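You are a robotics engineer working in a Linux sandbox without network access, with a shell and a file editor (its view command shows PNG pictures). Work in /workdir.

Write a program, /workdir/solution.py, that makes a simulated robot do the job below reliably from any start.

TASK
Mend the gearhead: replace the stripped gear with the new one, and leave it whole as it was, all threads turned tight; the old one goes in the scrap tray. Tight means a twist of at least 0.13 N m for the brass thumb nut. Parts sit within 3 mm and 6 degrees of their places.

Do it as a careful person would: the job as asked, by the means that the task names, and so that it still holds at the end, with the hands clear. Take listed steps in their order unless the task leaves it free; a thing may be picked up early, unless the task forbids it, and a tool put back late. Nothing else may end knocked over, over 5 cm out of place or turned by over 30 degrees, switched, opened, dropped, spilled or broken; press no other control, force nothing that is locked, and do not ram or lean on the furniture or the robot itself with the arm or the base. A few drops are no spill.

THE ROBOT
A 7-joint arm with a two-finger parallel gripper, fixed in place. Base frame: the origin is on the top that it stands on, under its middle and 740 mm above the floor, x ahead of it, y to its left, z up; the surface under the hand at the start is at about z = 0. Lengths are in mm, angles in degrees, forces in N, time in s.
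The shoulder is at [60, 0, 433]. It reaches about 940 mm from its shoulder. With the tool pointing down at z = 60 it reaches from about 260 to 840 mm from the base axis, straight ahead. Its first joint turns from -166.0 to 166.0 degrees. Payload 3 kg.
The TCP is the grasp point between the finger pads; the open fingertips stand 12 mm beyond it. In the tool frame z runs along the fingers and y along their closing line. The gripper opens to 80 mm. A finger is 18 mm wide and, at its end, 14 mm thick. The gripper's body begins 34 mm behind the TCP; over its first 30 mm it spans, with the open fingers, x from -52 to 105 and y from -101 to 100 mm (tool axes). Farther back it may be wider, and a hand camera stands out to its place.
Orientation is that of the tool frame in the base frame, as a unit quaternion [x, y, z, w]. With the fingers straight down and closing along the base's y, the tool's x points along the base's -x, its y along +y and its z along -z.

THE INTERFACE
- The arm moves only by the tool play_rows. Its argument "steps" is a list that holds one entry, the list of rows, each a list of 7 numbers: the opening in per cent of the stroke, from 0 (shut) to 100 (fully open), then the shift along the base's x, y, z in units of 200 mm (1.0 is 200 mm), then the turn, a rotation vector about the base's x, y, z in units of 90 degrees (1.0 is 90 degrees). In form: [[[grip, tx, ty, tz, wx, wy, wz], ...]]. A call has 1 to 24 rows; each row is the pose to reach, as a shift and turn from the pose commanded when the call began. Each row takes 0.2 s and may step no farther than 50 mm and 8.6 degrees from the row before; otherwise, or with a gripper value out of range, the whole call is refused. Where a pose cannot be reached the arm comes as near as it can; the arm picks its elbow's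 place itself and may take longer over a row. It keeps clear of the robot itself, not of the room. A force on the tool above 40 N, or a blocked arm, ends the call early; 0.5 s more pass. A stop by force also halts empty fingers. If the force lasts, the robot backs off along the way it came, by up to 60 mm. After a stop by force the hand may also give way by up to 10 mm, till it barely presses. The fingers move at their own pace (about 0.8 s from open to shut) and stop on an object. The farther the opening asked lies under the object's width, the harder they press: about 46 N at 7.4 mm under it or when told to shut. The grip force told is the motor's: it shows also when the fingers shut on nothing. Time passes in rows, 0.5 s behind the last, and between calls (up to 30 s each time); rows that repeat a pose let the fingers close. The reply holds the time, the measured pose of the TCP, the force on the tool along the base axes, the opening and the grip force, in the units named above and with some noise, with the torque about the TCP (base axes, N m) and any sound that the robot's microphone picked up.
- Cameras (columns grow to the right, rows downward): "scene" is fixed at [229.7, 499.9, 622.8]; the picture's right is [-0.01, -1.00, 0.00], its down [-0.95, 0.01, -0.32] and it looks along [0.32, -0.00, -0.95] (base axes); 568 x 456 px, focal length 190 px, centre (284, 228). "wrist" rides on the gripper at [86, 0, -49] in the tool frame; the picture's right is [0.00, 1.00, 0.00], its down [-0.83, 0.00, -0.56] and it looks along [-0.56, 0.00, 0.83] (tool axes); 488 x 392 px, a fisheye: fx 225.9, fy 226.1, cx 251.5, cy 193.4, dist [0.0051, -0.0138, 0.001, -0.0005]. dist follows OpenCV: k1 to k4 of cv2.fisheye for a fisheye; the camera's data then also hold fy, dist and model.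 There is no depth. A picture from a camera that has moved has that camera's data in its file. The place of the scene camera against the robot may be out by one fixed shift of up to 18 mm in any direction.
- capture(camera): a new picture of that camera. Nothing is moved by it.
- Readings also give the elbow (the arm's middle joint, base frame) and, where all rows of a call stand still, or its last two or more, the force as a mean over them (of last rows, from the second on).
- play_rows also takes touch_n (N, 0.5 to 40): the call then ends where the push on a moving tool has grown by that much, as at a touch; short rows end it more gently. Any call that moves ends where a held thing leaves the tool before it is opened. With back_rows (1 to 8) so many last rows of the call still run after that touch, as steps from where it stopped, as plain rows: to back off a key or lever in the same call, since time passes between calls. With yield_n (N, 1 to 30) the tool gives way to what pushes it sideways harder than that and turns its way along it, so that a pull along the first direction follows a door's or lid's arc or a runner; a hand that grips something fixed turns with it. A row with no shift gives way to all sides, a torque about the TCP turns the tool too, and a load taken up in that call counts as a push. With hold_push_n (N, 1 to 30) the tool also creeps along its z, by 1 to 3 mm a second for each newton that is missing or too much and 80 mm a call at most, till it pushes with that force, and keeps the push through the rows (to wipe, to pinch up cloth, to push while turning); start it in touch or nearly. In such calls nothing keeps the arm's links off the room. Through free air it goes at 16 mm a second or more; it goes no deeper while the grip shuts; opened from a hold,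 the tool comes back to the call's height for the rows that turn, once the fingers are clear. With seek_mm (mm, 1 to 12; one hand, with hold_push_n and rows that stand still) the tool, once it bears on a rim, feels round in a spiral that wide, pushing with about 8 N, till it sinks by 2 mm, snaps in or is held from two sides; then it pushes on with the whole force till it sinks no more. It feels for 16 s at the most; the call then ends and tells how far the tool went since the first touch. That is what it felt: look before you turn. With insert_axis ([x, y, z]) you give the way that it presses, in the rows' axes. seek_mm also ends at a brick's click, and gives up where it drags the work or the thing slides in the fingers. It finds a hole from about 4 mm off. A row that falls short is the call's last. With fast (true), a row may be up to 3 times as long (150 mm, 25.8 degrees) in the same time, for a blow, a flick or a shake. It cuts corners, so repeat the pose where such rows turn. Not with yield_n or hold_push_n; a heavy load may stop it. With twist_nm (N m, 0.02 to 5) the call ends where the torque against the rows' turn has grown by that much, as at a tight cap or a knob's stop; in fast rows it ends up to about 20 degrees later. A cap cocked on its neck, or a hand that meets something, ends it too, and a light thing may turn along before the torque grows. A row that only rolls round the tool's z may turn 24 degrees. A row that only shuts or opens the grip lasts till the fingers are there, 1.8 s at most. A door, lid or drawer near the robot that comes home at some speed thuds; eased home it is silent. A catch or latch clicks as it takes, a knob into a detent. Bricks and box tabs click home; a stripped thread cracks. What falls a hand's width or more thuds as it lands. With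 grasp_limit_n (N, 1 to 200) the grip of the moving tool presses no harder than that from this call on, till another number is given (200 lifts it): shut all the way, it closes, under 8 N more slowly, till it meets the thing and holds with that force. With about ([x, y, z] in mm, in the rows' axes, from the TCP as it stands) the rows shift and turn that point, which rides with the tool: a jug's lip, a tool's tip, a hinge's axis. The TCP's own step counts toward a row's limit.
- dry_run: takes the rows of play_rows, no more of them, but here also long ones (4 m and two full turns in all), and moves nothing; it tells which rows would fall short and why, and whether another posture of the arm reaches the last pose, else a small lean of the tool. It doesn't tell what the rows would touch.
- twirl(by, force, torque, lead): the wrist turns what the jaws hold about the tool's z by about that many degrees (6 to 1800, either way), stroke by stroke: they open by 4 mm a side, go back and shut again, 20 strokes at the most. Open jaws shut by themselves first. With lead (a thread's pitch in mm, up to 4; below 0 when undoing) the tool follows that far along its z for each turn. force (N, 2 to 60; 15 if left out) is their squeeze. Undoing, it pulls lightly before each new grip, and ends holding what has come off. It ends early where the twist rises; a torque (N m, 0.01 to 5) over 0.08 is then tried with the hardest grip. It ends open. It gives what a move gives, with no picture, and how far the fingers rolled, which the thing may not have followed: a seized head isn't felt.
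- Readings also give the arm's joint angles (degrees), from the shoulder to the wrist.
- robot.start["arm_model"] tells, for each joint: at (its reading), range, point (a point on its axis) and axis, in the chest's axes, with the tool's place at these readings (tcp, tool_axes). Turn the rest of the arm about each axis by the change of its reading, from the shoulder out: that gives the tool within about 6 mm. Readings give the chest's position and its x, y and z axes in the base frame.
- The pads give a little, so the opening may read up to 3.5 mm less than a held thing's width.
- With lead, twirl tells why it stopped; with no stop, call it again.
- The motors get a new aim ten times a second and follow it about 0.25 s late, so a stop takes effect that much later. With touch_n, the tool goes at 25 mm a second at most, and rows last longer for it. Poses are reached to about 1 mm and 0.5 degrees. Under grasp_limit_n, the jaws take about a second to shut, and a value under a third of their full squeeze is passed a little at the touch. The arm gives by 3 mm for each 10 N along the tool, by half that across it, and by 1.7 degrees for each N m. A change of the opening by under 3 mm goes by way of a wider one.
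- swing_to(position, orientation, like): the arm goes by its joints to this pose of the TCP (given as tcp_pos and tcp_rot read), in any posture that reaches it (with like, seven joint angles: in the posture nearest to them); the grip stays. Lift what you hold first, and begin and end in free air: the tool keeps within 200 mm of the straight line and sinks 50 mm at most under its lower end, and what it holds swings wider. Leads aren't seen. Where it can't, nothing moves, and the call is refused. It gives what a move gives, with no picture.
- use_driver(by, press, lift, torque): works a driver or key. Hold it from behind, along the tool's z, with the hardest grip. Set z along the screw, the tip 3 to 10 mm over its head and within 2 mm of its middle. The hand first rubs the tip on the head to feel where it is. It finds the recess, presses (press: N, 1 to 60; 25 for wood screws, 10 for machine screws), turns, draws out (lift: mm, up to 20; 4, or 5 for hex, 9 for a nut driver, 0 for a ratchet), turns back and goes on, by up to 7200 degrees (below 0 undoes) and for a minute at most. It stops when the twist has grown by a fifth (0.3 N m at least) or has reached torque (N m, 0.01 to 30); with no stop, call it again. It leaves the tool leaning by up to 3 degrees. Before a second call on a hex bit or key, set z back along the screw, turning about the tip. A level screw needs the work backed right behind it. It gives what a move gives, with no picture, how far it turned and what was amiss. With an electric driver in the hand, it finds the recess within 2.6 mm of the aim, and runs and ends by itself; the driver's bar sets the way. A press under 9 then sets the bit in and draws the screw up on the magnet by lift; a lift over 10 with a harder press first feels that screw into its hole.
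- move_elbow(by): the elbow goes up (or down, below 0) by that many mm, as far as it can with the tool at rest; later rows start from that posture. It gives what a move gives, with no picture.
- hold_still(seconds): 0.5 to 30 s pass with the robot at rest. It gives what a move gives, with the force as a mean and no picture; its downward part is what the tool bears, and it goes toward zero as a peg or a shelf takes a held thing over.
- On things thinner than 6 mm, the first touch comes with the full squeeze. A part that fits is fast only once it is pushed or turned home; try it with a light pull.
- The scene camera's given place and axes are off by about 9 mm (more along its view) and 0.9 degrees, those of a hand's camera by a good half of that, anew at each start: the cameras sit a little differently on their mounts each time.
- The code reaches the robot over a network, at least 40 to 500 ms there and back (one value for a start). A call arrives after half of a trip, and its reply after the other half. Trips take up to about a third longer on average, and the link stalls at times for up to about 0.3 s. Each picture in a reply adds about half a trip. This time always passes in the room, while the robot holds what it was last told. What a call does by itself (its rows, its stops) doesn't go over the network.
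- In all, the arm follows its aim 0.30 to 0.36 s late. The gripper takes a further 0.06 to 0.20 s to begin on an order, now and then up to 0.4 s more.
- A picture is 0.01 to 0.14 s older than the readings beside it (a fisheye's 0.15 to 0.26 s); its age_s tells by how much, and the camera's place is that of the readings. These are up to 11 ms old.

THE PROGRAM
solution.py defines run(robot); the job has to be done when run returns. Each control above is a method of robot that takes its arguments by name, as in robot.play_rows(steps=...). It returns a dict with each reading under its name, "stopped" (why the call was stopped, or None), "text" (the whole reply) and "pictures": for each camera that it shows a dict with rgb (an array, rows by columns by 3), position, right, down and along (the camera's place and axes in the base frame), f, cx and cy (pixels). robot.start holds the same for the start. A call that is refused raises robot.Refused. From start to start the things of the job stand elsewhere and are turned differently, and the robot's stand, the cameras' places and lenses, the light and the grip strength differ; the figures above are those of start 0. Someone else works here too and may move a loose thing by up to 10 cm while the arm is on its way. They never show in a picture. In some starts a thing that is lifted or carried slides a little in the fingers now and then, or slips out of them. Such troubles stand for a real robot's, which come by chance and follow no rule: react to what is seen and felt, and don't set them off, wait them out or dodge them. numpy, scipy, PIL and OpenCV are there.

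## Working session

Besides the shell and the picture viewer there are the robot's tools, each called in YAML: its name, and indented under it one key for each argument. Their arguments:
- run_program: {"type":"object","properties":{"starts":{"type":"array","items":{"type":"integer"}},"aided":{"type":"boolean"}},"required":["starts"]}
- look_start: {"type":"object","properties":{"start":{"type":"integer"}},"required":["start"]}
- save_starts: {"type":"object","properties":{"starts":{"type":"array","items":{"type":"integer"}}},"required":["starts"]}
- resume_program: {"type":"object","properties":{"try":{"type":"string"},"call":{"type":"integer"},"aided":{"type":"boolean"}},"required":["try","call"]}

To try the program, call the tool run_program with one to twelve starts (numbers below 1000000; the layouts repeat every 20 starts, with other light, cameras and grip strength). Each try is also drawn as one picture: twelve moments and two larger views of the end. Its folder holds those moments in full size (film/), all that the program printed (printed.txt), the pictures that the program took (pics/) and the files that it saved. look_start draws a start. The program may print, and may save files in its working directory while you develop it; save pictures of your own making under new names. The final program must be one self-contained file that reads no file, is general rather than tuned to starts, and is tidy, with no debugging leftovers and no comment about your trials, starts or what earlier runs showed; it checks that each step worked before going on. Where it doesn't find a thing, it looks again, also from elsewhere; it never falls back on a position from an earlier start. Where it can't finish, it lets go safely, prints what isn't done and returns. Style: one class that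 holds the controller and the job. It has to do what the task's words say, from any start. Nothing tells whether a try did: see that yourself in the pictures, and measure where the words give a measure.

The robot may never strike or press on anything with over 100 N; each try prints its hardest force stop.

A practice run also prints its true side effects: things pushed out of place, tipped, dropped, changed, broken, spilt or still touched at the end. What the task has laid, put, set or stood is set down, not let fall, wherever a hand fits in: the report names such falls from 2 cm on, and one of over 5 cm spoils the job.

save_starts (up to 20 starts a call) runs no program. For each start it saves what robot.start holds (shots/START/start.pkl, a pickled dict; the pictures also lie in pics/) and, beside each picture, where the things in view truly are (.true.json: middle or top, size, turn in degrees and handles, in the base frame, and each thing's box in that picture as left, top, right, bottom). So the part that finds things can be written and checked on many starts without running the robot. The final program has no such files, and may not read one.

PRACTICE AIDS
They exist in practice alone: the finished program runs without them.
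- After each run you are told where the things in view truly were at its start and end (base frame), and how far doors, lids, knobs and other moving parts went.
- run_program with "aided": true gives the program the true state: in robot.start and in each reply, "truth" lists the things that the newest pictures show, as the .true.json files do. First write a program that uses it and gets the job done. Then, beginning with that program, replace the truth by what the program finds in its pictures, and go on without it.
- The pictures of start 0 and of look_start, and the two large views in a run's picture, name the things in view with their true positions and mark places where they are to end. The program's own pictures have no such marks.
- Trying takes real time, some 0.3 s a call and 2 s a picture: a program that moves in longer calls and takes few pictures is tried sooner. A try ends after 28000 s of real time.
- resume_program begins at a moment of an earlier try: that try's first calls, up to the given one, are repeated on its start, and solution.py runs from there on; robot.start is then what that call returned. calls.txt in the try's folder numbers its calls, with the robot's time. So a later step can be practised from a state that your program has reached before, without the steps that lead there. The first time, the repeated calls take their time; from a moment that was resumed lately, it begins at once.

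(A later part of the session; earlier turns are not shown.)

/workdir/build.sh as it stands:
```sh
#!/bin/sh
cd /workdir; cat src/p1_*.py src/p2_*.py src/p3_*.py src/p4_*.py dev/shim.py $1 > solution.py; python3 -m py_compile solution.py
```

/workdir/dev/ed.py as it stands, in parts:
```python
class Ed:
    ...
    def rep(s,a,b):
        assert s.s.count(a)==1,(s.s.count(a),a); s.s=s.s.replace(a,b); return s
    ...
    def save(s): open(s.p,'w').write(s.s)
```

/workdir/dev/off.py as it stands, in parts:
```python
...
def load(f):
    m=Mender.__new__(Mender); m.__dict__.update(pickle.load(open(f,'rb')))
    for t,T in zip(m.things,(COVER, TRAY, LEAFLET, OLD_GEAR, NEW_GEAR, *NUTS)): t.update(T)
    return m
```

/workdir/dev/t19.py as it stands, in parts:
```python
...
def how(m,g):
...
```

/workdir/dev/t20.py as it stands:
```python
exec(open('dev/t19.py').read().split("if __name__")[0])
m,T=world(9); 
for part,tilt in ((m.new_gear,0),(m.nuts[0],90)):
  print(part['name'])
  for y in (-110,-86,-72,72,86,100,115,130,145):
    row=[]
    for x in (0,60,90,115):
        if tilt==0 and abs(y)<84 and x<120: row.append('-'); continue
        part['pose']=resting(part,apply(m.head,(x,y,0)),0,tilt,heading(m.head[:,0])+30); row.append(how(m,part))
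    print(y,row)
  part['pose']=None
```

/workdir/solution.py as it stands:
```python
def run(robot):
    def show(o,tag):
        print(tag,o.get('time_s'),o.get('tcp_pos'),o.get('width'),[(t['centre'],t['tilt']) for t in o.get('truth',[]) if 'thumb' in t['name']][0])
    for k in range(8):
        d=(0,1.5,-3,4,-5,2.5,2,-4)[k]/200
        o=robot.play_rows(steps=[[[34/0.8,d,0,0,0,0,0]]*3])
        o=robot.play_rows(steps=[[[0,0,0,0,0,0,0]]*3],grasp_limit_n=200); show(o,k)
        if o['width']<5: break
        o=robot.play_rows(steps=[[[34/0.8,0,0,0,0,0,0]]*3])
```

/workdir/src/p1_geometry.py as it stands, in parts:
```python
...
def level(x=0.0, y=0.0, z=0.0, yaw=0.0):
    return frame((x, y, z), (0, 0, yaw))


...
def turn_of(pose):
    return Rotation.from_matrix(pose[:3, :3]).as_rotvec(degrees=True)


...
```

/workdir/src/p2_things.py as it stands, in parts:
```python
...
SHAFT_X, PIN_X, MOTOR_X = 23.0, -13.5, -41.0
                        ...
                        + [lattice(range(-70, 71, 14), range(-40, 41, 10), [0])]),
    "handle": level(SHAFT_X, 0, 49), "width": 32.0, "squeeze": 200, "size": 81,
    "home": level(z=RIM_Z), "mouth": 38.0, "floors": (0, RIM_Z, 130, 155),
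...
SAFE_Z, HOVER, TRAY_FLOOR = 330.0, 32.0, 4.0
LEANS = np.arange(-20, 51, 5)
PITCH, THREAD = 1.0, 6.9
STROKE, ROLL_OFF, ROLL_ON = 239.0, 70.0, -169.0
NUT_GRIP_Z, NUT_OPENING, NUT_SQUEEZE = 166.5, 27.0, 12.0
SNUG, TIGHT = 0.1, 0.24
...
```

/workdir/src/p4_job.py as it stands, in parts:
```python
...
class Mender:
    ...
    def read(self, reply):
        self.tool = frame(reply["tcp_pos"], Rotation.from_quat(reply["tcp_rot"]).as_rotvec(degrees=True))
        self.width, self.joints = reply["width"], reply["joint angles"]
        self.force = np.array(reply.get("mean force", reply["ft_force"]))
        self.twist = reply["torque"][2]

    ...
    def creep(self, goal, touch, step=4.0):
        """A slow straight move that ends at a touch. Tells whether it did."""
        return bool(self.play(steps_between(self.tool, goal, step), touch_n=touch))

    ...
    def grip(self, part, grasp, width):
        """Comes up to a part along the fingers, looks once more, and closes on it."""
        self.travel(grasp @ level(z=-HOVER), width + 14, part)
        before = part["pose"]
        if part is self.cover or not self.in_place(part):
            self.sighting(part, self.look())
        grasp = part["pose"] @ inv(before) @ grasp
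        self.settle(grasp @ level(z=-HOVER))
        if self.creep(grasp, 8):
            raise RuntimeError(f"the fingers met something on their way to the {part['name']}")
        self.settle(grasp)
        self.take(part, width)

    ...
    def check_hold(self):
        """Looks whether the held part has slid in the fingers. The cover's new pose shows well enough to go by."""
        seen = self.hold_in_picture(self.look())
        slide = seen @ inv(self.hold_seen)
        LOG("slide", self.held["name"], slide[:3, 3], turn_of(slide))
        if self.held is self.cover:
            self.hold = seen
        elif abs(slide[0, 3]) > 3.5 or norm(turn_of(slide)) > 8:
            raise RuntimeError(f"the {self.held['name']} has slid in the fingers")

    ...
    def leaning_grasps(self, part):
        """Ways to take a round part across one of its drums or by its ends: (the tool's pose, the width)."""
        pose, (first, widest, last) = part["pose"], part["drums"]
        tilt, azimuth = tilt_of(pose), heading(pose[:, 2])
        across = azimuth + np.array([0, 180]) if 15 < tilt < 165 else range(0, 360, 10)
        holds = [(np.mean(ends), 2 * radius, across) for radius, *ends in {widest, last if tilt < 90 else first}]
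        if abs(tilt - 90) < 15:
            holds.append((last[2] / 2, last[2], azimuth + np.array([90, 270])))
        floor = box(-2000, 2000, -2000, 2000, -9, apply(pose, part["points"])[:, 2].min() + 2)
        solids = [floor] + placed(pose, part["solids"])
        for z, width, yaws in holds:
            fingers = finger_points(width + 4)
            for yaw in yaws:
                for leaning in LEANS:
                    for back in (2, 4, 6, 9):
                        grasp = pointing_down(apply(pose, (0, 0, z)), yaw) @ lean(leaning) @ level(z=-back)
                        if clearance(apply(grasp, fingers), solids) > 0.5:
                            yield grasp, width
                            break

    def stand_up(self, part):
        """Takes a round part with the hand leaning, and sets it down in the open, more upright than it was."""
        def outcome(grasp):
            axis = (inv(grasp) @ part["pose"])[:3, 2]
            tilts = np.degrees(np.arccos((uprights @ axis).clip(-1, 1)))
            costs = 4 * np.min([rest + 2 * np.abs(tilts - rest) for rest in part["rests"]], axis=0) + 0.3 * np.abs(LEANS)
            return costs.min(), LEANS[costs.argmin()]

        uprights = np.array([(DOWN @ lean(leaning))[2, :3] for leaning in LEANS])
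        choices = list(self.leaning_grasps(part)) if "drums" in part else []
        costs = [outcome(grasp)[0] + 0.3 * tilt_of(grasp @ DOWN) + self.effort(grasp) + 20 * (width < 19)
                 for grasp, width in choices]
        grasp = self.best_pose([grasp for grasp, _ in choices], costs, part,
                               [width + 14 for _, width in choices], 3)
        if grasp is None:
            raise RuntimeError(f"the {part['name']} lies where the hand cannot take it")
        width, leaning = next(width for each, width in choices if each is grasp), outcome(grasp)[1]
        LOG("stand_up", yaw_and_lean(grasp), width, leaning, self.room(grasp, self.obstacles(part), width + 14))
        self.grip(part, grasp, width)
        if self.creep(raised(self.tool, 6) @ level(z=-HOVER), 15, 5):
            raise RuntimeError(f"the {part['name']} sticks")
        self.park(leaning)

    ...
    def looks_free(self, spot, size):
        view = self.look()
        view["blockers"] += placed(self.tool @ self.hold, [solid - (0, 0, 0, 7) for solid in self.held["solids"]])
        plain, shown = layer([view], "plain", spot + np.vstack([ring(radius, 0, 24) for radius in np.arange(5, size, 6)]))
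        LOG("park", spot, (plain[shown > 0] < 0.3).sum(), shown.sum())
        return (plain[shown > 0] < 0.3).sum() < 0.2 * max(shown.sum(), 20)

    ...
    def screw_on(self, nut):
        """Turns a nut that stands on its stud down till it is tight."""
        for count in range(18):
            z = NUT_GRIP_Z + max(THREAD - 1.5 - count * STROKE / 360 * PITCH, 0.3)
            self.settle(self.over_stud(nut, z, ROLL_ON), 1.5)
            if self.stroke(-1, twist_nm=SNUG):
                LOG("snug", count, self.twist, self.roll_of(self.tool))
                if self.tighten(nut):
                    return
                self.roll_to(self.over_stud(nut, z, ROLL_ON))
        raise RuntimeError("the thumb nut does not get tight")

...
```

```bash
cd /workdir && python3 - <<'E'
import sys; sys.path.insert(0,'dev')
from ed import Ed
e=Ed('p4_job.py')
e.rep('''        pose, (first, widest, last) = part["pose"], part["drums"]
''','''        pose, first, widest, last = part["pose"], part["drums"][0], part["drums"][1], part["drums"][-1]
''')
e.rep("for back in (2, 4, 6, 9):","for back in (2, 4, 6, 8, 10, 11.5):")
e.rep('''        if self.creep(grasp, 8):
            raise RuntimeError(f"the fingers met''','''        if self.creep(grasp @ level(z=-6), 8) or self.creep(grasp, 8):
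            raise RuntimeError(f"the fingers met''')
e.rep("[width + 14 for _, width in choices], 3)","[width + 14 for _, width in choices], 2)")
e.rep("norm(turn_of(slide)) > 8:","norm(turn_of(slide)) > 13:")
e.rep("< 0.2 * max(shown.sum(), 20)","< 0.05 * max(shown.sum(), 20)")
e.rep("max(THREAD - 1.5 - count * STROKE / 360 * PITCH, 0.3)","max(THREAD - 2.5 - count * STROKE / 360 * PITCH, 0.7)")
e.save()
e=Ed('p2_things.py')
e.rep("LEANS = np.arange(-20, 51, 5)","LEANS = np.arange(-20, 51, 2.5)")
e.rep("166.5, 27.0, 12.0","167.5, 27.0, 12.0")
e.rep('"handle": level(SHAFT_X, 0, 49)','"handle": level(SHAFT_X, 0, 49.5)')
e.save()
E
cat > dev/t21.py <<'E'
exec(open('dev/t19.py').read().split("if __name__")[0])
m=load('runs/022_start21/state_128.pkl')
g=m.new_gear; g['pose']=level(378.5,392.2,0); t=time.time()
print(how(m,g),time.time()-t)
E
python3 dev/t21.py; time python3 dev/t20.py; grep -h "left the fingers\|slid" runs/020*/printed.txt runs/01[5-9]*/printed.txt | sort | uniq -c
```

```text
lean 28 w18 room 7 7.457494497299194
new gear
-110 ['axis 11', 'axis 9', 'axis 14', 'axis 19']
-86 ['lean 45 w44 room 5', 'lean 45 w44 room 5', 'lean 15 w18 room 8', 'axis 9']
-72 ['-', '-', '-', '-']
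72 ['-', '-', '-', '-']
86 ['lean 30 w18 room 3', 'NONE', 'lean 15 w18 room 8', 'axis 9']
100 ['lean 30 w18 room 6', 'lean 5 w18 room 3', 'axis 5', 'axis 17']
115 ['lean 28 w18 room 7', 'lean 28 w18 room 7', 'axis 4', 'axis 20']
130 ['lean 18 w18 room 4', 'lean 0 w18 room 4', 'axis 16', 'axis 20']
145 ['lean 25 w18 room 9', 'lean 25 w18 room 9', 'axis 7', 'axis 9']
thumb nut
-110 ['lean 38 w24 room 7', 'lean 15 w24 room 23', 'lean 15 w24 room 21', 'lean 12 w24 room 28']
-86 ['NONE', 'lean 20 w24 room 2', 'lean 20 w24 room 6', 'lean 17 w24 room 15']
-72 ['NONE', 'NONE', 'NONE', 'lean 17 w24 room 3']
72 ['NONE', 'NONE', 'NONE', 'lean 20 w20 room 9']
86 ['NONE', 'NONE', 'NONE', 'lean 12 w20 room 2']
100 ['NONE', 'NONE', 'NONE', 'NONE']
115 ['NONE', 'NONE', 'NONE', 'NONE']
130 ['NONE', 'NONE', 'NONE', 'NONE']
145 ['NONE', 'NONE', 'NONE', 'NONE']
      1 Trying to fit the new gear: the new gear has left the fingers.
      1 Trying to take off the cover: the cover has left the fingers.
      1 Trying to take off the first thumb nut: the thumb nut has left the fingers.
      2 Trying to take off the second thumb nut: the thumb nut has left the fingers.
real	2m3.393s
user	2m2.830s
sys	0m0.048s
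```

```bash
cd /workdir && ./build.sh
```

```text
(no output)
```

run_program:
  starts: [21,24,25,46,28,30,34,35,36,20,23,47]
  aided: true

```text
start 21: the program ran to its end; ended at 699 s after 296 calls; force stops 0; side effects: none; picture: runs/025_start21/film.png
truly, at the start (base frame, mm): steel output gear middle [270.0, 407.0, 134.0], turned -90.0 degrees; new gear middle [378.0, 393.0, 17.0], turned 160.0 degrees; gearhead cover middle [270.0, 430.0, 130.0], turned -90.0 degrees; brass thumb nut middle [297.0, 486.0, 153.0], turned -90.0 degrees; brass thumb nut middle [243.0, 374.0, 153.0], turned -90.0 degrees; scrap tray top [310.0, 680.0, 4.0], turned -90.0 degrees; gearhead case middle [270.0, 430.0, 83.0], turned -90.0 degrees; leaflet middle [527.0, 412.0, 133.0], turned -90.0 degrees; dirty worm wheel middle [170.0, 110.0, 14.0], turned -77.0 degrees
truly, at the end (base frame, mm): steel output gear middle [269.0, 406.0, 134.0], turned -89.0 degrees; gearhead cover middle [270.0, 430.0, 130.0], turned -89.0 degrees; brass thumb nut middle [297.0, 486.0, 153.0], turned -44.0 degrees; brass thumb nut middle [243.0, 374.0, 153.0], turned 37.0 degrees; stripped gear middle [310.0, 680.0, 21.0], turned -30.0 degrees; scrap tray top [310.0, 680.0, 4.0], turned -90.0 degrees; gearhead case middle [270.0, 430.0, 83.0], turned -90.0 degrees; leaflet middle [527.0, 412.0, 133.0], turned -90.0 degrees; dirty worm wheel middle [170.0, 110.0, 14.0], turned -77.0 degrees; mounting block middle [90.0, 570.0, 10.0], turned -77.0 degrees
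The gearhead is mended.
sim 699 s, real 1230 s, cpu 76

start 24: the program ran to its end; ended at 682 s after 266 calls; force stops 0; side effects: none; picture: runs/025_start24/film.png
truly, at the start (base frame, mm): steel output gear middle [320.0, 407.0, 134.0], turned -90.0 degrees; new gear middle [267.0, 262.0, 17.0], turned 131.0 degrees; gearhead cover middle [320.0, 430.0, 130.0], turned -90.0 degrees; brass thumb nut middle [347.0, 486.0, 153.0], turned -90.0 degrees; brass thumb nut middle [293.0, 374.0, 153.0], turned -90.0 degrees; scrap tray top [360.0, 680.0, 4.0], turned -90.0 degrees; gearhead case middle [320.0, 430.0, 83.0], turned -90.0 degrees; mounting block middle [140.0, 570.0, 10.0], turned -77.0 degrees
truly, at the end (base frame, mm): steel output gear middle [321.0, 406.0, 134.0], turned -90.0 degrees; gearhead cover middle [321.0, 429.0, 130.0], turned -90.0 degrees; brass thumb nut middle [347.0, 486.0, 153.0], turned -69.0 degrees; brass thumb nut middle [293.0, 374.0, 153.0], turned 18.0 degrees; stripped gear middle [359.0, 679.0, 21.0], turned -30.0 degrees; scrap tray top [360.0, 680.0, 4.0], turned -90.0 degrees; gearhead case middle [320.0, 430.0, 83.0], turned -90.0 degrees; leaflet middle [537.0, 348.0, 133.0], turned -93.0 degrees; dirty worm wheel middle [220.0, 110.0, 14.0], turned -77.0 degrees; mounting block middle [140.0, 570.0, 10.0], turned -77.0 degrees
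The gearhead is mended.
sim 682 s, real 1170 s, cpu 64

start 25: the program ran to its end; ended at 711 s after 295 calls; force stops 0; side effects: none; picture: runs/025_start25/film.png
truly, at the start (base frame, mm): steel output gear middle [320.0, 357.0, 134.0], turned -90.0 degrees; new gear middle [140.0, 403.0, 17.0], turned -42.0 degrees; gearhead cover middle [320.0, 380.0, 130.0], turned -90.0 degrees; brass thumb nut middle [347.0, 436.0, 153.0], turned -90.0 degrees; brass thumb nut middle [293.0, 324.0, 153.0], turned -90.0 degrees; scrap tray top [360.0, 630.0, 4.0], turned -90.0 degrees; gearhead case middle [320.0, 380.0, 83.0], turned -90.0 degrees; leaflet middle [580.0, 427.0, 133.0], turned -90.0 degrees
truly, at the end (base frame, mm): steel output gear middle [320.0, 356.0, 134.0], turned -90.0 degrees; gearhead cover middle [319.0, 380.0, 130.0], turned -90.0 degrees; brass thumb nut middle [347.0, 436.0, 153.0], turned -12.0 degrees; brass thumb nut middle [293.0, 324.0, 153.0], turned 157.0 degrees; stripped gear middle [362.0, 629.0, 21.0], turned -31.0 degrees; scrap tray top [360.0, 630.0, 4.0], turned -90.0 degrees; gearhead case middle [320.0, 380.0, 83.0], turned -90.0 degrees; leaflet middle [580.0, 427.0, 133.0], turned -90.0 degrees; dirty worm wheel middle [220.0, 60.0, 14.0], turned -77.0 degrees; mounting block middle [140.0, 520.0, 10.0], turned -77.0 degrees
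Trying to fit the new gear: the new gear is not where it was.
The gearhead is mended.
sim 711 s, real 1185 s, cpu 69

start 46: the program ran to its end; ended at 710 s after 275 calls; force stops 0; side effects: none; picture: runs/025_start46/film.png
truly, at the start (base frame, mm): steel output gear middle [320.0, 457.0, 134.0], turned -90.0 degrees; new gear middle [399.0, 318.0, 18.0], turned -73.0 degrees; gearhead cover middle [320.0, 480.0, 130.0], turned -90.0 degrees; brass thumb nut middle [347.0, 536.0, 153.0], turned -90.0 degrees; brass thumb nut middle [293.0, 424.0, 153.0], turned -90.0 degrees; scrap tray top [360.0, 730.0, 4.0], turned -90.0 degrees; mounting block middle [140.0, 620.0, 10.0], turned -77.0 degrees; gearhead case middle [320.0, 480.0, 83.0], turned -90.0 degrees
truly, at the end (base frame, mm): steel output gear middle [319.0, 456.0, 134.0], turned -90.0 degrees; gearhead cover middle [319.0, 479.0, 130.0], turned -90.0 degrees; brass thumb nut middle [347.0, 536.0, 153.0], turned 69.0 degrees; brass thumb nut middle [293.0, 424.0, 153.0], turned 22.0 degrees; stripped gear middle [364.0, 710.0, 21.0], turned 16.0 degrees; scrap tray top [360.0, 730.0, 4.0], turned -90.0 degrees; gearhead case middle [320.0, 480.0, 83.0], turned -90.0 degrees; leaflet middle [576.0, 426.0, 133.0], turned -88.0 degrees; dirty worm wheel middle [220.0, 160.0, 14.0], turned -77.0 degrees; mounting block middle [140.0, 620.0, 10.0], turned -77.0 degrees
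The gearhead is mended.
sim 710 s, real 1203 s, cpu 72

start 28: the program ran to its end; ended at 439 s after 150 calls; force stops 0; side effects: rw worn was dropped, not set down; picture: runs/025_start28/film.png
truly, at the start (base frame, mm): steel output gear middle [478.0, 26.0, 134.0], turned -135.0 degrees; new gear middle [395.0, 160.0, 17.0], turned 84.0 degrees; gearhead cover middle [495.0, 43.0, 130.0], turned -135.0 degrees; brass thumb nut middle [554.0, 63.0, 153.0], turned -135.0 degrees; brass thumb nut middle [436.0, 22.0, 153.0], turned -135.0 degrees; scrap tray top [700.0, 191.0, 4.0], turned -135.0 degrees; mounting block middle [467.0, 269.0, 10.0], turned -122.0 degrees
truly, at the end (base frame, mm): steel output gear middle [479.0, 27.0, 134.0], turned -135.0 degrees; new gear middle [395.0, 160.0, 17.0], turned 84.0 degrees; gearhead cover middle [332.0, 314.0, 24.0], turned -90.0 degrees; brass thumb nut middle [541.0, 209.0, 12.0], turned -96.0 degrees; brass thumb nut middle [585.0, 314.0, 12.0], turned -102.0 degrees; stripped gear middle [514.0, -84.0, 17.0], turned 42.0 degrees; scrap tray top [700.0, 191.0, 4.0], turned -135.0 degrees; leaflet middle [642.0, -120.0, 133.0], turned -135.0 degrees; gearhead case middle [495.0, 43.0, 83.0], turned -135.0 degrees; dirty worm wheel middle [198.0, -113.0, 14.0], turned -122.0 degrees
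Trying to take off the second thumb nut: the thumb nut has left the fingers.
Trying to put the stripped gear in the scrap tray: the stripped gear has left the fingers.
Trying to put the stripped gear in the scrap tray: the stripped gear lies where the hand cannot take it.
Trying to put the stripped gear in the scrap tray: the stripped gear lies where the hand cannot take it.
Trying to put the stripped gear in the scrap tray: the stripped gear lies where the hand cannot take it.
Trying to put the stripped gear in the scrap tray: the stripped gear lies where the hand cannot take it.
Trying to put the stripped gear in the scrap tray: the stripped gear lies where the hand cannot take it.
Not done: put the stripped gear in the scrap tray; fit the new gear; put the cover back; tighten the first thumb nut; tighten the second thumb nut
sim 439 s, real 744 s, cpu 85

start 30: the program ran to its end; ended at 930 s after 362 calls; force stops 0; side effects: none; picture: runs/025_start30/film.png
truly, at the start (base frame, mm): steel output gear middle [270.0, 407.0, 134.0], turned -90.0 degrees; new gear middle [263.0, 153.0, 17.0], turned -99.0 degrees; gearhead cover middle [270.0, 430.0, 130.0], turned -90.0 degrees; brass thumb nut middle [297.0, 486.0, 153.0], turned -90.0 degrees; brass thumb nut middle [243.0, 374.0, 153.0], turned -90.0 degrees; scrap tray top [310.0, 680.0, 4.0], turned -90.0 degrees; leaflet middle [525.0, 367.0, 133.0], turned -91.0 degrees; gearhead case middle [270.0, 430.0, 83.0], turned -90.0 degrees
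truly, at the end (base frame, mm): steel output gear middle [270.0, 406.0, 134.0], turned -89.0 degrees; gearhead cover middle [270.0, 429.0, 130.0], turned -89.0 degrees; brass thumb nut middle [297.0, 486.0, 153.0], turned 53.0 degrees; brass thumb nut middle [243.0, 374.0, 153.0], turned 21.0 degrees; stripped gear middle [309.0, 677.0, 21.0], turned -31.0 degrees; scrap tray top [310.0, 680.0, 4.0], turned -90.0 degrees; gearhead case middle [270.0, 430.0, 83.0], turned -90.0 degrees; leaflet middle [525.0, 367.0, 133.0], turned -91.0 degrees; dirty worm wheel middle [170.0, 110.0, 14.0], turned -77.0 degrees; mounting block middle [90.0, 570.0, 10.0], turned -77.0 degrees
Trying to take off the cover: the cover has left the fingers.
Trying to put the cover back: the cover has left the fingers.
The gearhead is mended.
sim 930 s, real 1541 s, cpu 104

start 34: the program ran to its end; ended at 746 s after 317 calls; force stops 0; side effects: none; picture: runs/025_start34/film.png
truly, at the start (base frame, mm): steel output gear middle [170.0, 457.0, 134.0], turned -90.0 degrees; new gear middle [325.0, 229.0, 17.0], turned -131.0 degrees; gearhead cover middle [170.0, 480.0, 130.0], turned -90.0 degrees; brass thumb nut middle [197.0, 536.0, 153.0], turned -90.0 degrees; brass thumb nut middle [143.0, 424.0, 153.0], turned -90.0 degrees; scrap tray top [210.0, 730.0, 4.0], turned -90.0 degrees; gearhead case middle [170.0, 480.0, 83.0], turned -90.0 degrees; leaflet middle [402.0, 546.0, 133.0], turned -88.0 degrees; mounting block middle [-10.0, 620.0, 10.0], turned -77.0 degrees; dirty worm wheel middle [70.0, 160.0, 14.0], turned -77.0 degrees; scrap tray middle [210.0, 730.0, 20.0], turned -90.0 degrees
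truly, at the end (base frame, mm): steel output gear middle [170.0, 457.0, 134.0], turned -90.0 degrees; gearhead cover middle [170.0, 480.0, 130.0], turned -89.0 degrees; brass thumb nut middle [197.0, 536.0, 153.0], turned 61.0 degrees; brass thumb nut middle [143.0, 424.0, 153.0], turned -135.0 degrees; stripped gear middle [210.0, 732.0, 21.0], turned -44.0 degrees; scrap tray top [210.0, 730.0, 4.0], turned -90.0 degrees; gearhead case middle [170.0, 480.0, 83.0], turned -90.0 degrees; leaflet middle [402.0, 546.0, 133.0], turned -88.0 degrees; dirty worm wheel middle [70.0, 160.0, 14.0], turned -77.0 degrees; mounting block middle [-10.0, 620.0, 10.0], turned -77.0 degrees
Trying to take off the second thumb nut: the thumb nut has left the fingers.
Trying to tighten the second thumb nut: the thumb nut has left the fingers.
Trying to tighten the second thumb nut: the thumb nut lies where the hand cannot take it.
The gearhead is mended.
sim 746 s, real 1280 s, cpu 80

start 35: the program ran to its end; ended at 866 s after 339 calls; force stops 0; side effects: none; picture: runs/025_start35/film.png
truly, at the start (base frame, mm): steel output gear middle [270.0, 407.0, 134.0], turned -90.0 degrees; new gear middle [206.0, 258.0, 17.0], turned -13.0 degrees; gearhead cover middle [270.0, 430.0, 130.0], turned -90.0 degrees; brass thumb nut middle [297.0, 486.0, 153.0], turned -90.0 degrees; brass thumb nut middle [243.0, 374.0, 153.0], turned -90.0 degrees; scrap tray top [310.0, 680.0, 4.0], turned -90.0 degrees; gearhead case middle [270.0, 430.0, 83.0], turned -90.0 degrees; leaflet middle [511.0, 354.0, 133.0], turned -84.0 degrees
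truly, at the end (base frame, mm): steel output gear middle [269.0, 406.0, 134.0], turned -90.0 degrees; gearhead cover middle [270.0, 429.0, 130.0], turned -90.0 degrees; brass thumb nut middle [297.0, 486.0, 153.0], turned -141.0 degrees; brass thumb nut middle [243.0, 374.0, 153.0], turned 61.0 degrees; stripped gear middle [331.0, 658.0, 21.0], turned -31.0 degrees; scrap tray top [310.0, 680.0, 4.0], turned -90.0 degrees; gearhead case middle [270.0, 430.0, 83.0], turned -90.0 degrees; leaflet middle [511.0, 354.0, 133.0], turned -84.0 degrees; dirty worm wheel middle [170.0, 110.0, 14.0], turned -77.0 degrees; mounting block middle [90.0, 570.0, 10.0], turned -77.0 degrees
Trying to tighten the first thumb nut: the thumb nut is not home.
The gearhead is mended.
sim 866 s, real 1527 s, cpu 77

start 36: the program ran to its end; ended at 775 s after 335 calls; force stops 0; side effects: none; picture: runs/025_start36/film.png
truly, at the start (base frame, mm): steel output gear middle [493.0, 320.0, 134.0], turned 0.0 degrees; new gear middle [610.0, 244.0, 17.0], turned 3.0 degrees; gearhead cover middle [470.0, 320.0, 130.0], turned 0.0 degrees; brass thumb nut middle [414.0, 347.0, 153.0], turned 0.0 degrees; brass thumb nut middle [526.0, 293.0, 153.0], turned 0.0 degrees; scrap tray top [220.0, 360.0, 4.0], turned 0.0 degrees; gearhead case middle [470.0, 320.0, 83.0], turned 0.0 degrees; mounting block middle [330.0, 140.0, 10.0], turned 13.0 degrees; dirty worm wheel middle [790.0, 220.0, 14.0], turned 13.0 degrees
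truly, at the end (base frame, mm): steel output gear middle [494.0, 321.0, 134.0], turned 1.0 degrees; gearhead cover middle [470.0, 321.0, 130.0], turned 0.0 degrees; brass thumb nut middle [414.0, 347.0, 153.0], turned 7.0 degrees; brass thumb nut middle [526.0, 293.0, 153.0], turned 126.0 degrees; stripped gear middle [219.0, 360.0, 21.0], turned 45.0 degrees; scrap tray top [220.0, 360.0, 4.0], turned 0.0 degrees; gearhead case middle [470.0, 320.0, 83.0], turned 0.0 degrees; leaflet middle [533.0, 543.0, 133.0], turned 1.0 degrees; mounting block middle [330.0, 140.0, 10.0], turned 13.0 degrees; dirty worm wheel middle [790.0, 220.0, 14.0], turned 13.0 degrees
Trying to put the cover back: the cover is not where it was.
Trying to tighten the first thumb nut: the thumb nut has left the fingers.
Trying to tighten the first thumb nut: stopped in row 3: the arm was blocked; the commanded pose is now the measured one.
The gearhead is mended.
sim 775 s, real 1278 s, cpu 80

start 20: the program ran to its end; ended at 699 s after 275 calls; force stops 0; side effects: none; picture: runs/025_start20/film.png
truly, at the start (base frame, mm): steel output gear middle [270.0, 457.0, 134.0], turned -90.0 degrees; new gear middle [509.0, 240.0, 17.0], turned -29.0 degrees; gearhead cover middle [270.0, 480.0, 130.0], turned -90.0 degrees; brass thumb nut middle [297.0, 536.0, 153.0], turned -90.0 degrees; brass thumb nut middle [243.0, 424.0, 153.0], turned -90.0 degrees; scrap tray top [310.0, 730.0, 4.0], turned -90.0 degrees; gearhead case middle [270.0, 480.0, 83.0], turned -90.0 degrees; mounting block middle [90.0, 620.0, 10.0], turned -77.0 degrees
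truly, at the end (base frame, mm): steel output gear middle [271.0, 456.0, 134.0], turned -89.0 degrees; gearhead cover middle [270.0, 479.0, 130.0], turned -89.0 degrees; brass thumb nut middle [297.0, 536.0, 153.0], turned 62.0 degrees; brass thumb nut middle [243.0, 424.0, 153.0], turned 24.0 degrees; stripped gear middle [310.0, 706.0, 21.0], turned -45.0 degrees; scrap tray top [310.0, 730.0, 4.0], turned -90.0 degrees; gearhead case middle [270.0, 480.0, 83.0], turned -90.0 degrees; leaflet middle [483.0, 536.0, 133.0], turned -90.0 degrees; dirty worm wheel middle [170.0, 160.0, 14.0], turned -77.0 degrees; mounting block middle [90.0, 620.0, 10.0], turned -77.0 degrees
The gearhead is mended.
sim 699 s, real 1172 s, cpu 66

start 23: the program ran to its end; ended at 1135 s after 509 calls; force stops 0; side effects: none; picture: runs/025_start23/film.png
truly, at the start (base frame, mm): steel output gear middle [493.0, 220.0, 134.0], turned 0.0 degrees; new gear middle [689.0, 122.0, 17.0], turned 161.0 degrees; gearhead cover middle [470.0, 220.0, 130.0], turned 0.0 degrees; brass thumb nut middle [414.0, 247.0, 153.0], turned 0.0 degrees; brass thumb nut middle [526.0, 193.0, 153.0], turned 0.0 degrees; scrap tray top [220.0, 260.0, 4.0], turned 0.0 degrees; scrap tray middle [220.0, 260.0, 20.0], turned 0.0 degrees; gearhead case middle [470.0, 220.0, 83.0], turned 0.0 degrees
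truly, at the end (base frame, mm): steel output gear middle [494.0, 221.0, 134.0], turned -1.0 degrees; gearhead cover middle [471.0, 221.0, 130.0], turned 0.0 degrees; brass thumb nut middle [414.0, 248.0, 153.0], turned -164.0 degrees; brass thumb nut middle [526.0, 194.0, 153.0], turned -41.0 degrees; stripped gear middle [218.0, 260.0, 21.0], turned 0.0 degrees; scrap tray top [220.0, 260.0, 4.0], turned 0.0 degrees; gearhead case middle [470.0, 221.0, 83.0], turned 0.0 degrees; mounting block middle [330.0, 40.0, 10.0], turned 13.0 degrees; leaflet middle [535.0, 469.0, 133.0], turned 2.0 degrees; dirty worm wheel middle [790.0, 120.0, 14.0], turned 13.0 degrees; scrap tray middle [220.0, 260.0, 20.0], turned 0.0 degrees
Trying to take off the second thumb nut: the thumb nut has left the fingers.
Trying to take off the cover: the cover has left the fingers.
Trying to take off the cover: the cover has left the fingers.
Trying to tighten the second thumb nut: the thumb nut has left the fingers.
Trying to tighten the second thumb nut: the thumb nut has left the fingers.
The gearhead is mended.
sim 1134 s, real 1929 s, cpu 136

start 47: the program ran to its end; ended at 897 s after 335 calls; force stops 0; side effects: none; picture: runs/025_start47/film.png
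truly, at the start (base frame, mm): steel output gear middle [220.0, 457.0, 134.0], turned -90.0 degrees; new gear middle [332.0, 577.0, 17.0], turned -176.0 degrees; gearhead cover middle [220.0, 480.0, 130.0], turned -90.0 degrees; brass thumb nut middle [247.0, 536.0, 153.0], turned -90.0 degrees; brass thumb nut middle [193.0, 424.0, 153.0], turned -90.0 degrees; scrap tray top [260.0, 730.0, 4.0], turned -90.0 degrees; leaflet middle [483.0, 473.0, 133.0], turned -89.0 degrees; gearhead case middle [220.0, 480.0, 83.0], turned -90.0 degrees; dirty worm wheel middle [120.0, 160.0, 14.0], turned -77.0 degrees
truly, at the end (base frame, mm): steel output gear middle [219.0, 456.0, 134.0], turned -90.0 degrees; gearhead cover middle [220.0, 480.0, 130.0], turned -90.0 degrees; brass thumb nut middle [247.0, 536.0, 153.0], turned 28.0 degrees; brass thumb nut middle [193.0, 424.0, 153.0], turned -136.0 degrees; stripped gear middle [262.0, 708.0, 21.0], turned -75.0 degrees; scrap tray top [260.0, 730.0, 4.0], turned -90.0 degrees; gearhead case middle [220.0, 480.0, 83.0], turned -90.0 degrees; leaflet middle [483.0, 473.0, 133.0], turned -89.0 degrees; dirty worm wheel middle [120.0, 160.0, 14.0], turned -77.0 degrees; mounting block middle [40.0, 620.0, 10.0], turned -77.0 degrees
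Trying to tighten the second thumb nut: the arm fell short of a pose.
The gearhead is mended.
sim 897 s, real 1614 s, cpu 66
```

```bash
cd /workdir && cut -c1-150 runs/025_start28/log.txt | grep -v "results\| park \|set_down" | sed -n 6,34p; awk '$1>=98 && $1<=116' runs/025_start28/trace.txt | cut -c1-230
```

```text
[16 51s p6] sighting thumb nut 0.634 [553.97  64.2  141.  ] [0.   0.25 0.  ]
[34 126s p7]   TRUE in hand thumb nut [-0.6 -0.5 14. ] 0
[42 140s p8] STEP take off the second thumb nut
[44 144s p9] sighting thumb nut 0.620 [436.57  23.37 141.  ] [0.   0.38 0.  ]
[62 218s p10]   TRUE in hand thumb nut [ 0.6  0.2 14.3] 0
[67 227s p11]   TRUE in hand thumb nut [ 3.2  0.4 27.3] 0
[67 227s p11] TROUBLE the thumb nut has left the fingers
[69 232s p11] STEP take off the second thumb nut
[73 237s p13] locate thumb nut 0.838 [585.29 315.1    0.  ] 0.000 TRUE [585.0, 314.0, 12.0] 0 -102.000
[73 237s p13] STEP take off the cover
[76 246s p14] sighting cover 0.901 [494.95  44.06 106.  ] [-0.33  0.59  0.  ]
[82 256s p15]   TRUE in hand cover [  0.  -23.6  26.6] 0
[85 264s p15] untwist 37.100 9.100 9.500 0.332
[91 274s p16] STEP put the stripped gear in the scrap tray
[95 280s p18]   at home 0.564 [-1.59 -0.18 -0.38]
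[95 280s p18] locate stripped gear 0.604 [506.07  54.39  98.  ] 0.000 TRUE [505.0, 53.0, 115.0] 0 -135.000
[103 301s p19]   TRUE in hand stripped gear [ 1.9 -0.1 18.2] 0
[104 303s p19]   TRUE in hand stripped gear [ 1.5  0.6 25.8] 2
[105 307s p19]   TRUE in hand stripped gear [329.1  33.5 185.7] 106
[105 307s p19] TROUBLE the stripped gear has left the fingers
[107 311s p19] STEP put the stripped gear in the scrap tray
[121 335s p26] locate stripped gear 0.752 [514.65 -83.7    0.  ] 0.000 TRUE [514.0, -84.0, 17.0] 0 42.000
[121 335s p26] TROUBLE the stripped gear lies where the hand cannot take it
[122 347s p26] STEP put the stripped gear in the scrap tray
[128 358s p28] locate stripped gear 0.741 [514.49 -83.86   0.  ] 0.000 TRUE [514.0, -84.0, 17.0] 0 42.000
[128 358s p28] TROUBLE the stripped gear lies where the hand cannot take it
[129 369s p28] STEP put the stripped gear in the scrap tray
[135 380s p30] locate stripped gear 0.739 [514.83 -83.52   0.  ] 0.000 TRUE [514.0, -84.0, 17.0] 0 42.000
[135 380s p30] TROUBLE the stripped gear lies where the hand cannot take it
98 play_ 2  t 292.8 [506.5, 54.3, 164.9] yaw -134.8 [-0.2  0.2] F [0.0, -0.2, 0.0] Tz 0.01 w 31.2 0.1 j [18, 17, -10, 146, 8, 18, -44]  
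99 play_ 7 {'touch_n': 8} t 295.1 [506.0, 53.9, 138.6] yaw -134.8 [ 0.5 -0. ] F [0.3, 1.4, -0.3] Tz 0.01 w 31.2 0.1 j [15, 21, -6, 145, 12, 14, -47]  
100 play_ 2 {'touch_n': 8} t 296.4 [506.1, 54.0, 133.3] yaw -135.3 [ 0.1 -0.2] F [-0.4, -0.6, -0.1] Tz 0.01 w 31.2 0.2 j [16, 22, -7, 145, 11, 13, -46]  
101 play_ 3 {'grasp_limit_n': 30} t 298.2 [506.5, 54.3, 133.7] yaw -135.2 [-0.2  0.2] F [0.07, -0.15, 0.11] Tz -0.01 w 16.5 28.5 j [16, 22, -7, 145, 11, 14, -46]  
102 pic 19 [('steel outpu', [479.0, 27.0, 134.0], 0), ('stripped ge', [505.0, 53.0, 115.0], 0), ('gearhead ca', [495.0, 43.0, 83.0], 0)]
103 play_ 9 {'touch_n': 15} t 301.3 [506.3, 55.5, 175.2] yaw -135.2 [-0.2  0.2] F [0.1, 0.5, -0.7] Tz 0.0 w 16.5 28.5 j [18, 15, -10, 146, 7, 19, -43]  
104 play_ 4  t 303.0 [507.6, 55.7, 220.8] yaw -135.2 [-0.2  0.2] F [-0.3, -0.4, -0.6] Tz -0.01 w 16.4 27.6 j [20, 7, -12, 147, 3, 26, -40]  
105 play_ 10  t 306.6 [722.4, 233.6, 209.4] yaw -120.0 [-0.1 -0.1] F [1.14, 1.03, 0.04] Tz -0.01 w 0.2 23.1 j [24, 42, -5, 90, 4, 48, -43] stopped in row 10: the held thing left the tool; the commanded pose is now the measured on 
106 play_ 3  t 308.4 [722.5, 233.4, 209.5] yaw -120.1 [-0.1 -0.1] F [0.05, -0.11, -0.14] Tz -0.01 w 30.3 0.1 j [24, 42, -5, 90, 4, 48, -43]  
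107 play_ 10 {'touch_n': 20} t 311.3 [722.8, 234.1, 254.2] yaw -120.1 [-0.1 -0.1] F [0.3, -0.5, 0.9] Tz -0.01 w 30.3 0.1 j [24, 38, -5, 90, 4, 52, -43]  
108 play_ 6  t 314.0 [749.0, 280.1, 122.6] yaw -120.1 [-0.1 -0.1] F [0.3, 0.34, -0.51] Tz 0.0 w 30.3 0.0 j [24, 59, -3, 72, 4, 48, -40]  
109 pic 20 []
110 play_ 7  t 317.0 [750.3, 281.7, 331.0] yaw -119.5 [-0.1  0.1] F [-0.5, -0.19, 0.56] Tz -0.05 w 30.3 0.0 j [24, 42, -3, 71, 2, 67, -39]  
111 pic 21 []
112 play_ 5  t 319.9 [705.6, 202.4, 330.3] yaw -120.0 [-0.1  0.1] F [-0.33, -0.36, -0.19] Tz -0.01 w 30.3 0.1 j [22, 28, -6, 94, 3, 58, -44]  
113 pic 22 []
114 play_ 7  t 323.3 [548.7, 159.3, 220.1] yaw -120.0 [ 0.3 -0.1] F [-0.08, -0.11, -0.25] Tz 0.0 w 30.3 0.1 j [23, 15, -4, 135, 3, 30, -44]  
115 pic 23 [('steel outpu', [479.0, 27.0, 134.0], 0), ('gearhead ca', [495.0, 43.0, 83.0], 0)]
116 play_ 7  t 326.5 [467.2, 19.8, 331.6] yaw -140.0 [-0.1  0.1] F [-0.69, -0.26, 0.27] Tz 0.0 w 30.3 0.0 j [14, -16, -12, 152, -5, 44, -34]  
```

```bash
cd /workdir && python3 - <<'E'
import glob,re
for f in sorted(glob.glob('runs/02[0-5]*/log.txt'))+sorted(glob.glob('runs/01*/log.txt')):
    seq=[];out=[]
    def flush():
        if len(seq)>1: out.append(' | '.join(seq))
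        seq.clear()
    last=None
    for l in open(f):
        m=re.match(r'\[(\d+) (\d+)s.*TRUE in hand (\w+).*\[(.*)\] (\S+)',l)
        if m:
            v=[round(float(x)) for x in m[4].split()]
            seq.append('%s@%s %s t%s'%(m[3] if not seq else '',m[1],v,m[5]))
        elif 'TROUBLE' in l: seq and seq.append('!'+l.split('TROUBLE')[1].strip()[-14:]); flush()
        elif 'STEP' in l or 'locate' in l: flush()
    flush()
    if out: print(f[5:-8]); [print('   ',o[:230]) for o in out]
E
```

```text
020_start1
    cover@81 [2, -23, 25] t0 | ! for the cover
020_start15
    thumb@64 [0, 0, 14] t1 | @66 [-51, 18, 112] t90 | !ft the fingers
    cover@80 [1, -24, 24] t1 | @81 [2, -22, 118] t0 | !ft the fingers
020_start16
    thumb@33 [-1, 1, 15] t0 | @35 [43, 30, 92] t90 | !ft the fingers
020_start17
    thumb@62 [-2, 0, 14] t1 | @64 [-17, 68, 228] t90 | !ft the fingers
    new@128 [-1, 0, 2] t0 | @134 [10, 0, 16] t0 | !ft the fingers
    cover@173 [2, -23, 25] t0 | @185 [2, -24, 24] t2 | @194 [2, -23, 25] t0
    thumb@253 [-6, 0, 10] t90 | @254 [-6, 0, 10] t25
    thumb@271 [-5, 0, 9] t90 | @273 [-5, 1, 9] t25
    thumb@290 [-5, 0, 10] t90 | @291 [-5, 1, 11] t20
020_start18
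    thumb@216 [0, 0, 13] t0 | @222 [-1, 0, 14] t3 | @223 [-1, 0, 13] t0
020_start19
    thumb@171 [0, 0, 13] t0 | @177 [1, 0, 13] t2
020_start2
    thumb@239 [-1, 0, 13] t1 | @240 [-2, 0, 16] t1
020_start3
    stripped@92 [1, 0, 18] t0 | !hort of a pose
    stripped@116 [-1, 0, 17] t1 | !hort of a pose
020_start7
    cover@76 [0, -23, 25] t0 | ! for the cover
022_start23
    thumb@63 [-1, 0, 14] t0 | @64 [-39, -32, 190] t111 | !ft the fingers
    cover@155 [0, 24, 25] t0 | @156 [33, 11, 218] t0 | !ft the fingers
    cover@170 [0, 23, 62] t0 | !ft the fingers
022_start32
    new@116 [0, 0, 18] t1 | !in the fingers
    cover@159 [2, -24, 25] t0 | @174 [2, -24, 25] t2 | @177 [1, -23, 25] t0
022_start46
    stripped@93 [0, 0, 17] t0 | @97 [0, 0, 18] t10 | @99 [-2, 0, 22] t6
    new@120 [-2, 0, 2] t42 | @121 [-2, 0, 3] t1 | @122 [-1, 0, 5] t5
025_start20
    cover@152 [0, -24, 25] t0 | @164 [-1, -24, 25] t1
025_start21
    new@129 [-6, 0, 20] t1 | @130 [-6, 0, 21] t8 | @131 [-7, 1, 21] t0
    cover@176 [-1, -23, 26] t0 | @188 [-3, -24, 27] t5 | @190 [-2, -24, 27] t2 | @191 [0, -23, 26] t2 | @193 [-2, -24, 27] t1 | @196 [1, -23, 27] t0
    thumb@217 [2, 0, 12] t0 | @223 [1, 0, 13] t2 | @224 [2, 0, 13] t0
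025_start23
    thumb@66 [1, 1, 14] t0 | @70 [37, -6, 25] t180 | !ft the fingers
    cover@85 [1, 24, 25] t0 | @86 [1, 23, 116] t0 | !ft the fingers
    cover@100 [1, 24, 25] t0 | @102 [5, 19, 258] t0 | !ft the fingers
    new@147 [1, 0, 18] t0 | @154 [-1, 0, 18] t5 | @161 [0, 0, 17] t3 | @170 [0, 0, 17] t1
    thumb@261 [4, 0, 16] t180 | @262 [4, 0, 16] t113
    thumb@279 [-5, 0, 8] t90 | @280 [-5, 0, 8] t77
    thumb@300 [6, 0, 7] t90 | @301 [6, 0, 7] t77
    thumb@319 [4, 0, 6] t90 | @320 [4, 0, 6] t78 | @322 [4, 0, 6] t80
    thumb@337 [6, 0, 5] t89 | @338 [5, -1, 6] t77
    thumb@355 [5, 0, 6] t90 | @356 [31, 57, 70] t90 | !ft the fingers
    thumb@428 [-1, 0, 7] t90 | @429 [6, 1, 75] t90 | !ft the fingers
    thumb@455 [4, 0, 15] t90 | @456 [4, 0, 16] t25
025_start25
    new@137 [0, 0, 17] t1 | @144 [-1, 0, 18] t3 | @154 [0, 0, 17] t1
    cover@175 [0, -23, 26] t0 | @187 [-3, -24, 25] t5 | @189 [0, -23, 26] t0
025_start28
    thumb@62 [1, 0, 14] t0 | @67 [3, 0, 27] t0 | !ft the fingers
    stripped@103 [2, 0, 18] t0 | @104 [2, 1, 26] t2 | @105 [329, 34, 186] t106 | !ft the fingers
025_start30
    cover@76 [-1, -26, 51] t6 | !ft the fingers
    cover@90 [-1, 24, 25] t0 | @92 [-1, 24, 30] t0
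    cover@197 [0, 23, 55] t0 | !ft the fingers
    cover@244 [1, -23, 26] t0 | @256 [0, -23, 26] t2 | @259 [1, -23, 25] t0
025_start34
    thumb@61 [0, 0, 14] t1 | @65 [0, 0, 26] t0 | !ft the fingers
    cover@157 [-1, -23, 24] t0 | @158 [-1, -24, 29] t0 | @172 [0, -23, 29] t2 | @174 [-2, -23, 29] t0 | @176 [0, -24, 28] t0
    thumb@235 [0, 0, 13] t0 | @236 [124, 6, 73] t0 | !ft the fingers
    thumb@264 [-7, 0, 10] t90 | @265 [-6, 0, 10] t27
    thumb@283 [0, 0, 14] t1 | @285 [0, 0, 15] t0 | @291 [1, -1, 14] t0
025_start35
    cover@160 [-1, -24, 25] t0 | @170 [0, -23, 24] t0
025_start36
    thumb@198 [0, 0, 12] t1 | @199 [-22, 49, 206] t90 | !ft the fingers
    thumb@214 [-6, 0, 11] t90 | @215 [-6, 0, 10] t20 | !e measured one
    thumb@236 [-5, 0, 9] t90 | @237 [-6, 0, 9] t23
025_start46
    stripped@94 [-1, 0, 18] t0 | @98 [-1, 0, 18] t10
    new@122 [0, 0, 3] t42 | @123 [1, 0, 2] t4 | @124 [0, 0, 3] t2
025_start47
    cover@154 [-1, -24, 26] t0 | @166 [-2, -23, 26] t2 | @169 [0, -23, 26] t3 | @172 [0, -24, 25] t6 | @174 [2, -24, 25] t6 | @178 [1, -24, 25] t4 | @184 [-2, -23, 26] t0
    thumb@251 [-1, 0, 13] t1 | !hort of a pose
012_start0
    stripped@94 [0, 0, 18] t0 | ! into the tray
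    stripped@116 [1, 0, 18] t1 | ! into the tray
    stripped@137 [-1, 0, 17] t2 | @138 [-2, 0, 18] t0 | ! into the tray
012_start3
    stripped@88 [0, 0, 18] t0 | ! into the tray
    stripped@108 [-1, 0, 18] t1 | ! into the tray
    stripped@128 [0, 0, 18] t1 | ! into the tray
012_start4
    thumb@161 [0, -1, 13] t0 | ! not get tight
012_start5
    thumb@165 [-1, 0, 13] t0 | ! not get tight
014_start0
    new@115 [0, 0, 2] t0 | @116 [0, 0, 1] t3 | @117 [0, 0, 1] t1
014_start10
    stripped@93 [0, 0, 18] t0 | @95 [-1, 0, 21] t0
    cover@159 [-1, -23, 25] t0 | @171 [-1, -23, 24] t3 | @173 [1, -23, 25] t0 | @174 [1, -23, 25] t2 | @176 [-1, -23, 25] t1 | @179 [2, -23, 25] t2 | @180 [1, -23, 25] t0
014_start11
    cover@74 [2, -24, 25] t0 | @76 [10, 74, 142] t173 | !ft the fingers
014_start12
    stripped@89 [-2, 0, 17] t0 | @95 [-2, 0, 21] t0
014_start13
    thumb@67 [0, 0, 14] t1 | @69 [49, 17, 85] t90 | !ft the fingers
    cover@84 [1, -23, 24] t0 | @86 [-31, 38, 135] t159 | !ft the fingers
014_start2
    cover@73 [0, -23, 24] t0 | @77 [0, -24, 28] t0 | @80 [127, -57, 93] t4 | !ft the fingers
014_start3
    thumb@30 [1, 0, 14] t1 | ! nothing moved
014_start6
    stripped@91 [0, 0, 17] t0 | @95 [1, 0, 17] t10
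    new@114 [-3, 0, 3] t42 | @115 [-3, 0, 4] t91
    new@134 [-1, 0, 1] t90 | @135 [-2, 0, 2] t40
    new@151 [-2, 0, 2] t42 | @152 [-2, 0, 2] t92
    new@169 [-1, 0, 2] t90 | @170 [-1, 0, 3] t140
    new@186 [-2, 0, 1] t136 | @187 [-2, 0, 2] t86
    new@203 [-1, 0, 0] t90 | @204 [0, 0, 0] t40 | !d not stand up
    new@222 [-2, 0, 3] t42 | @223 [-2, 0, 2] t91
    new@240 [-1, 0, 1] t90 | @241 [-1, 0, 1] t40
    new@258 [-2, 0, 1] t42 | @259 [-2, -1, 1] t1
014_start8
    cover@142 [1, -24, 24] t0 | @154 [-1, -24, 24] t4 | @156 [0, -24, 24] t1
```

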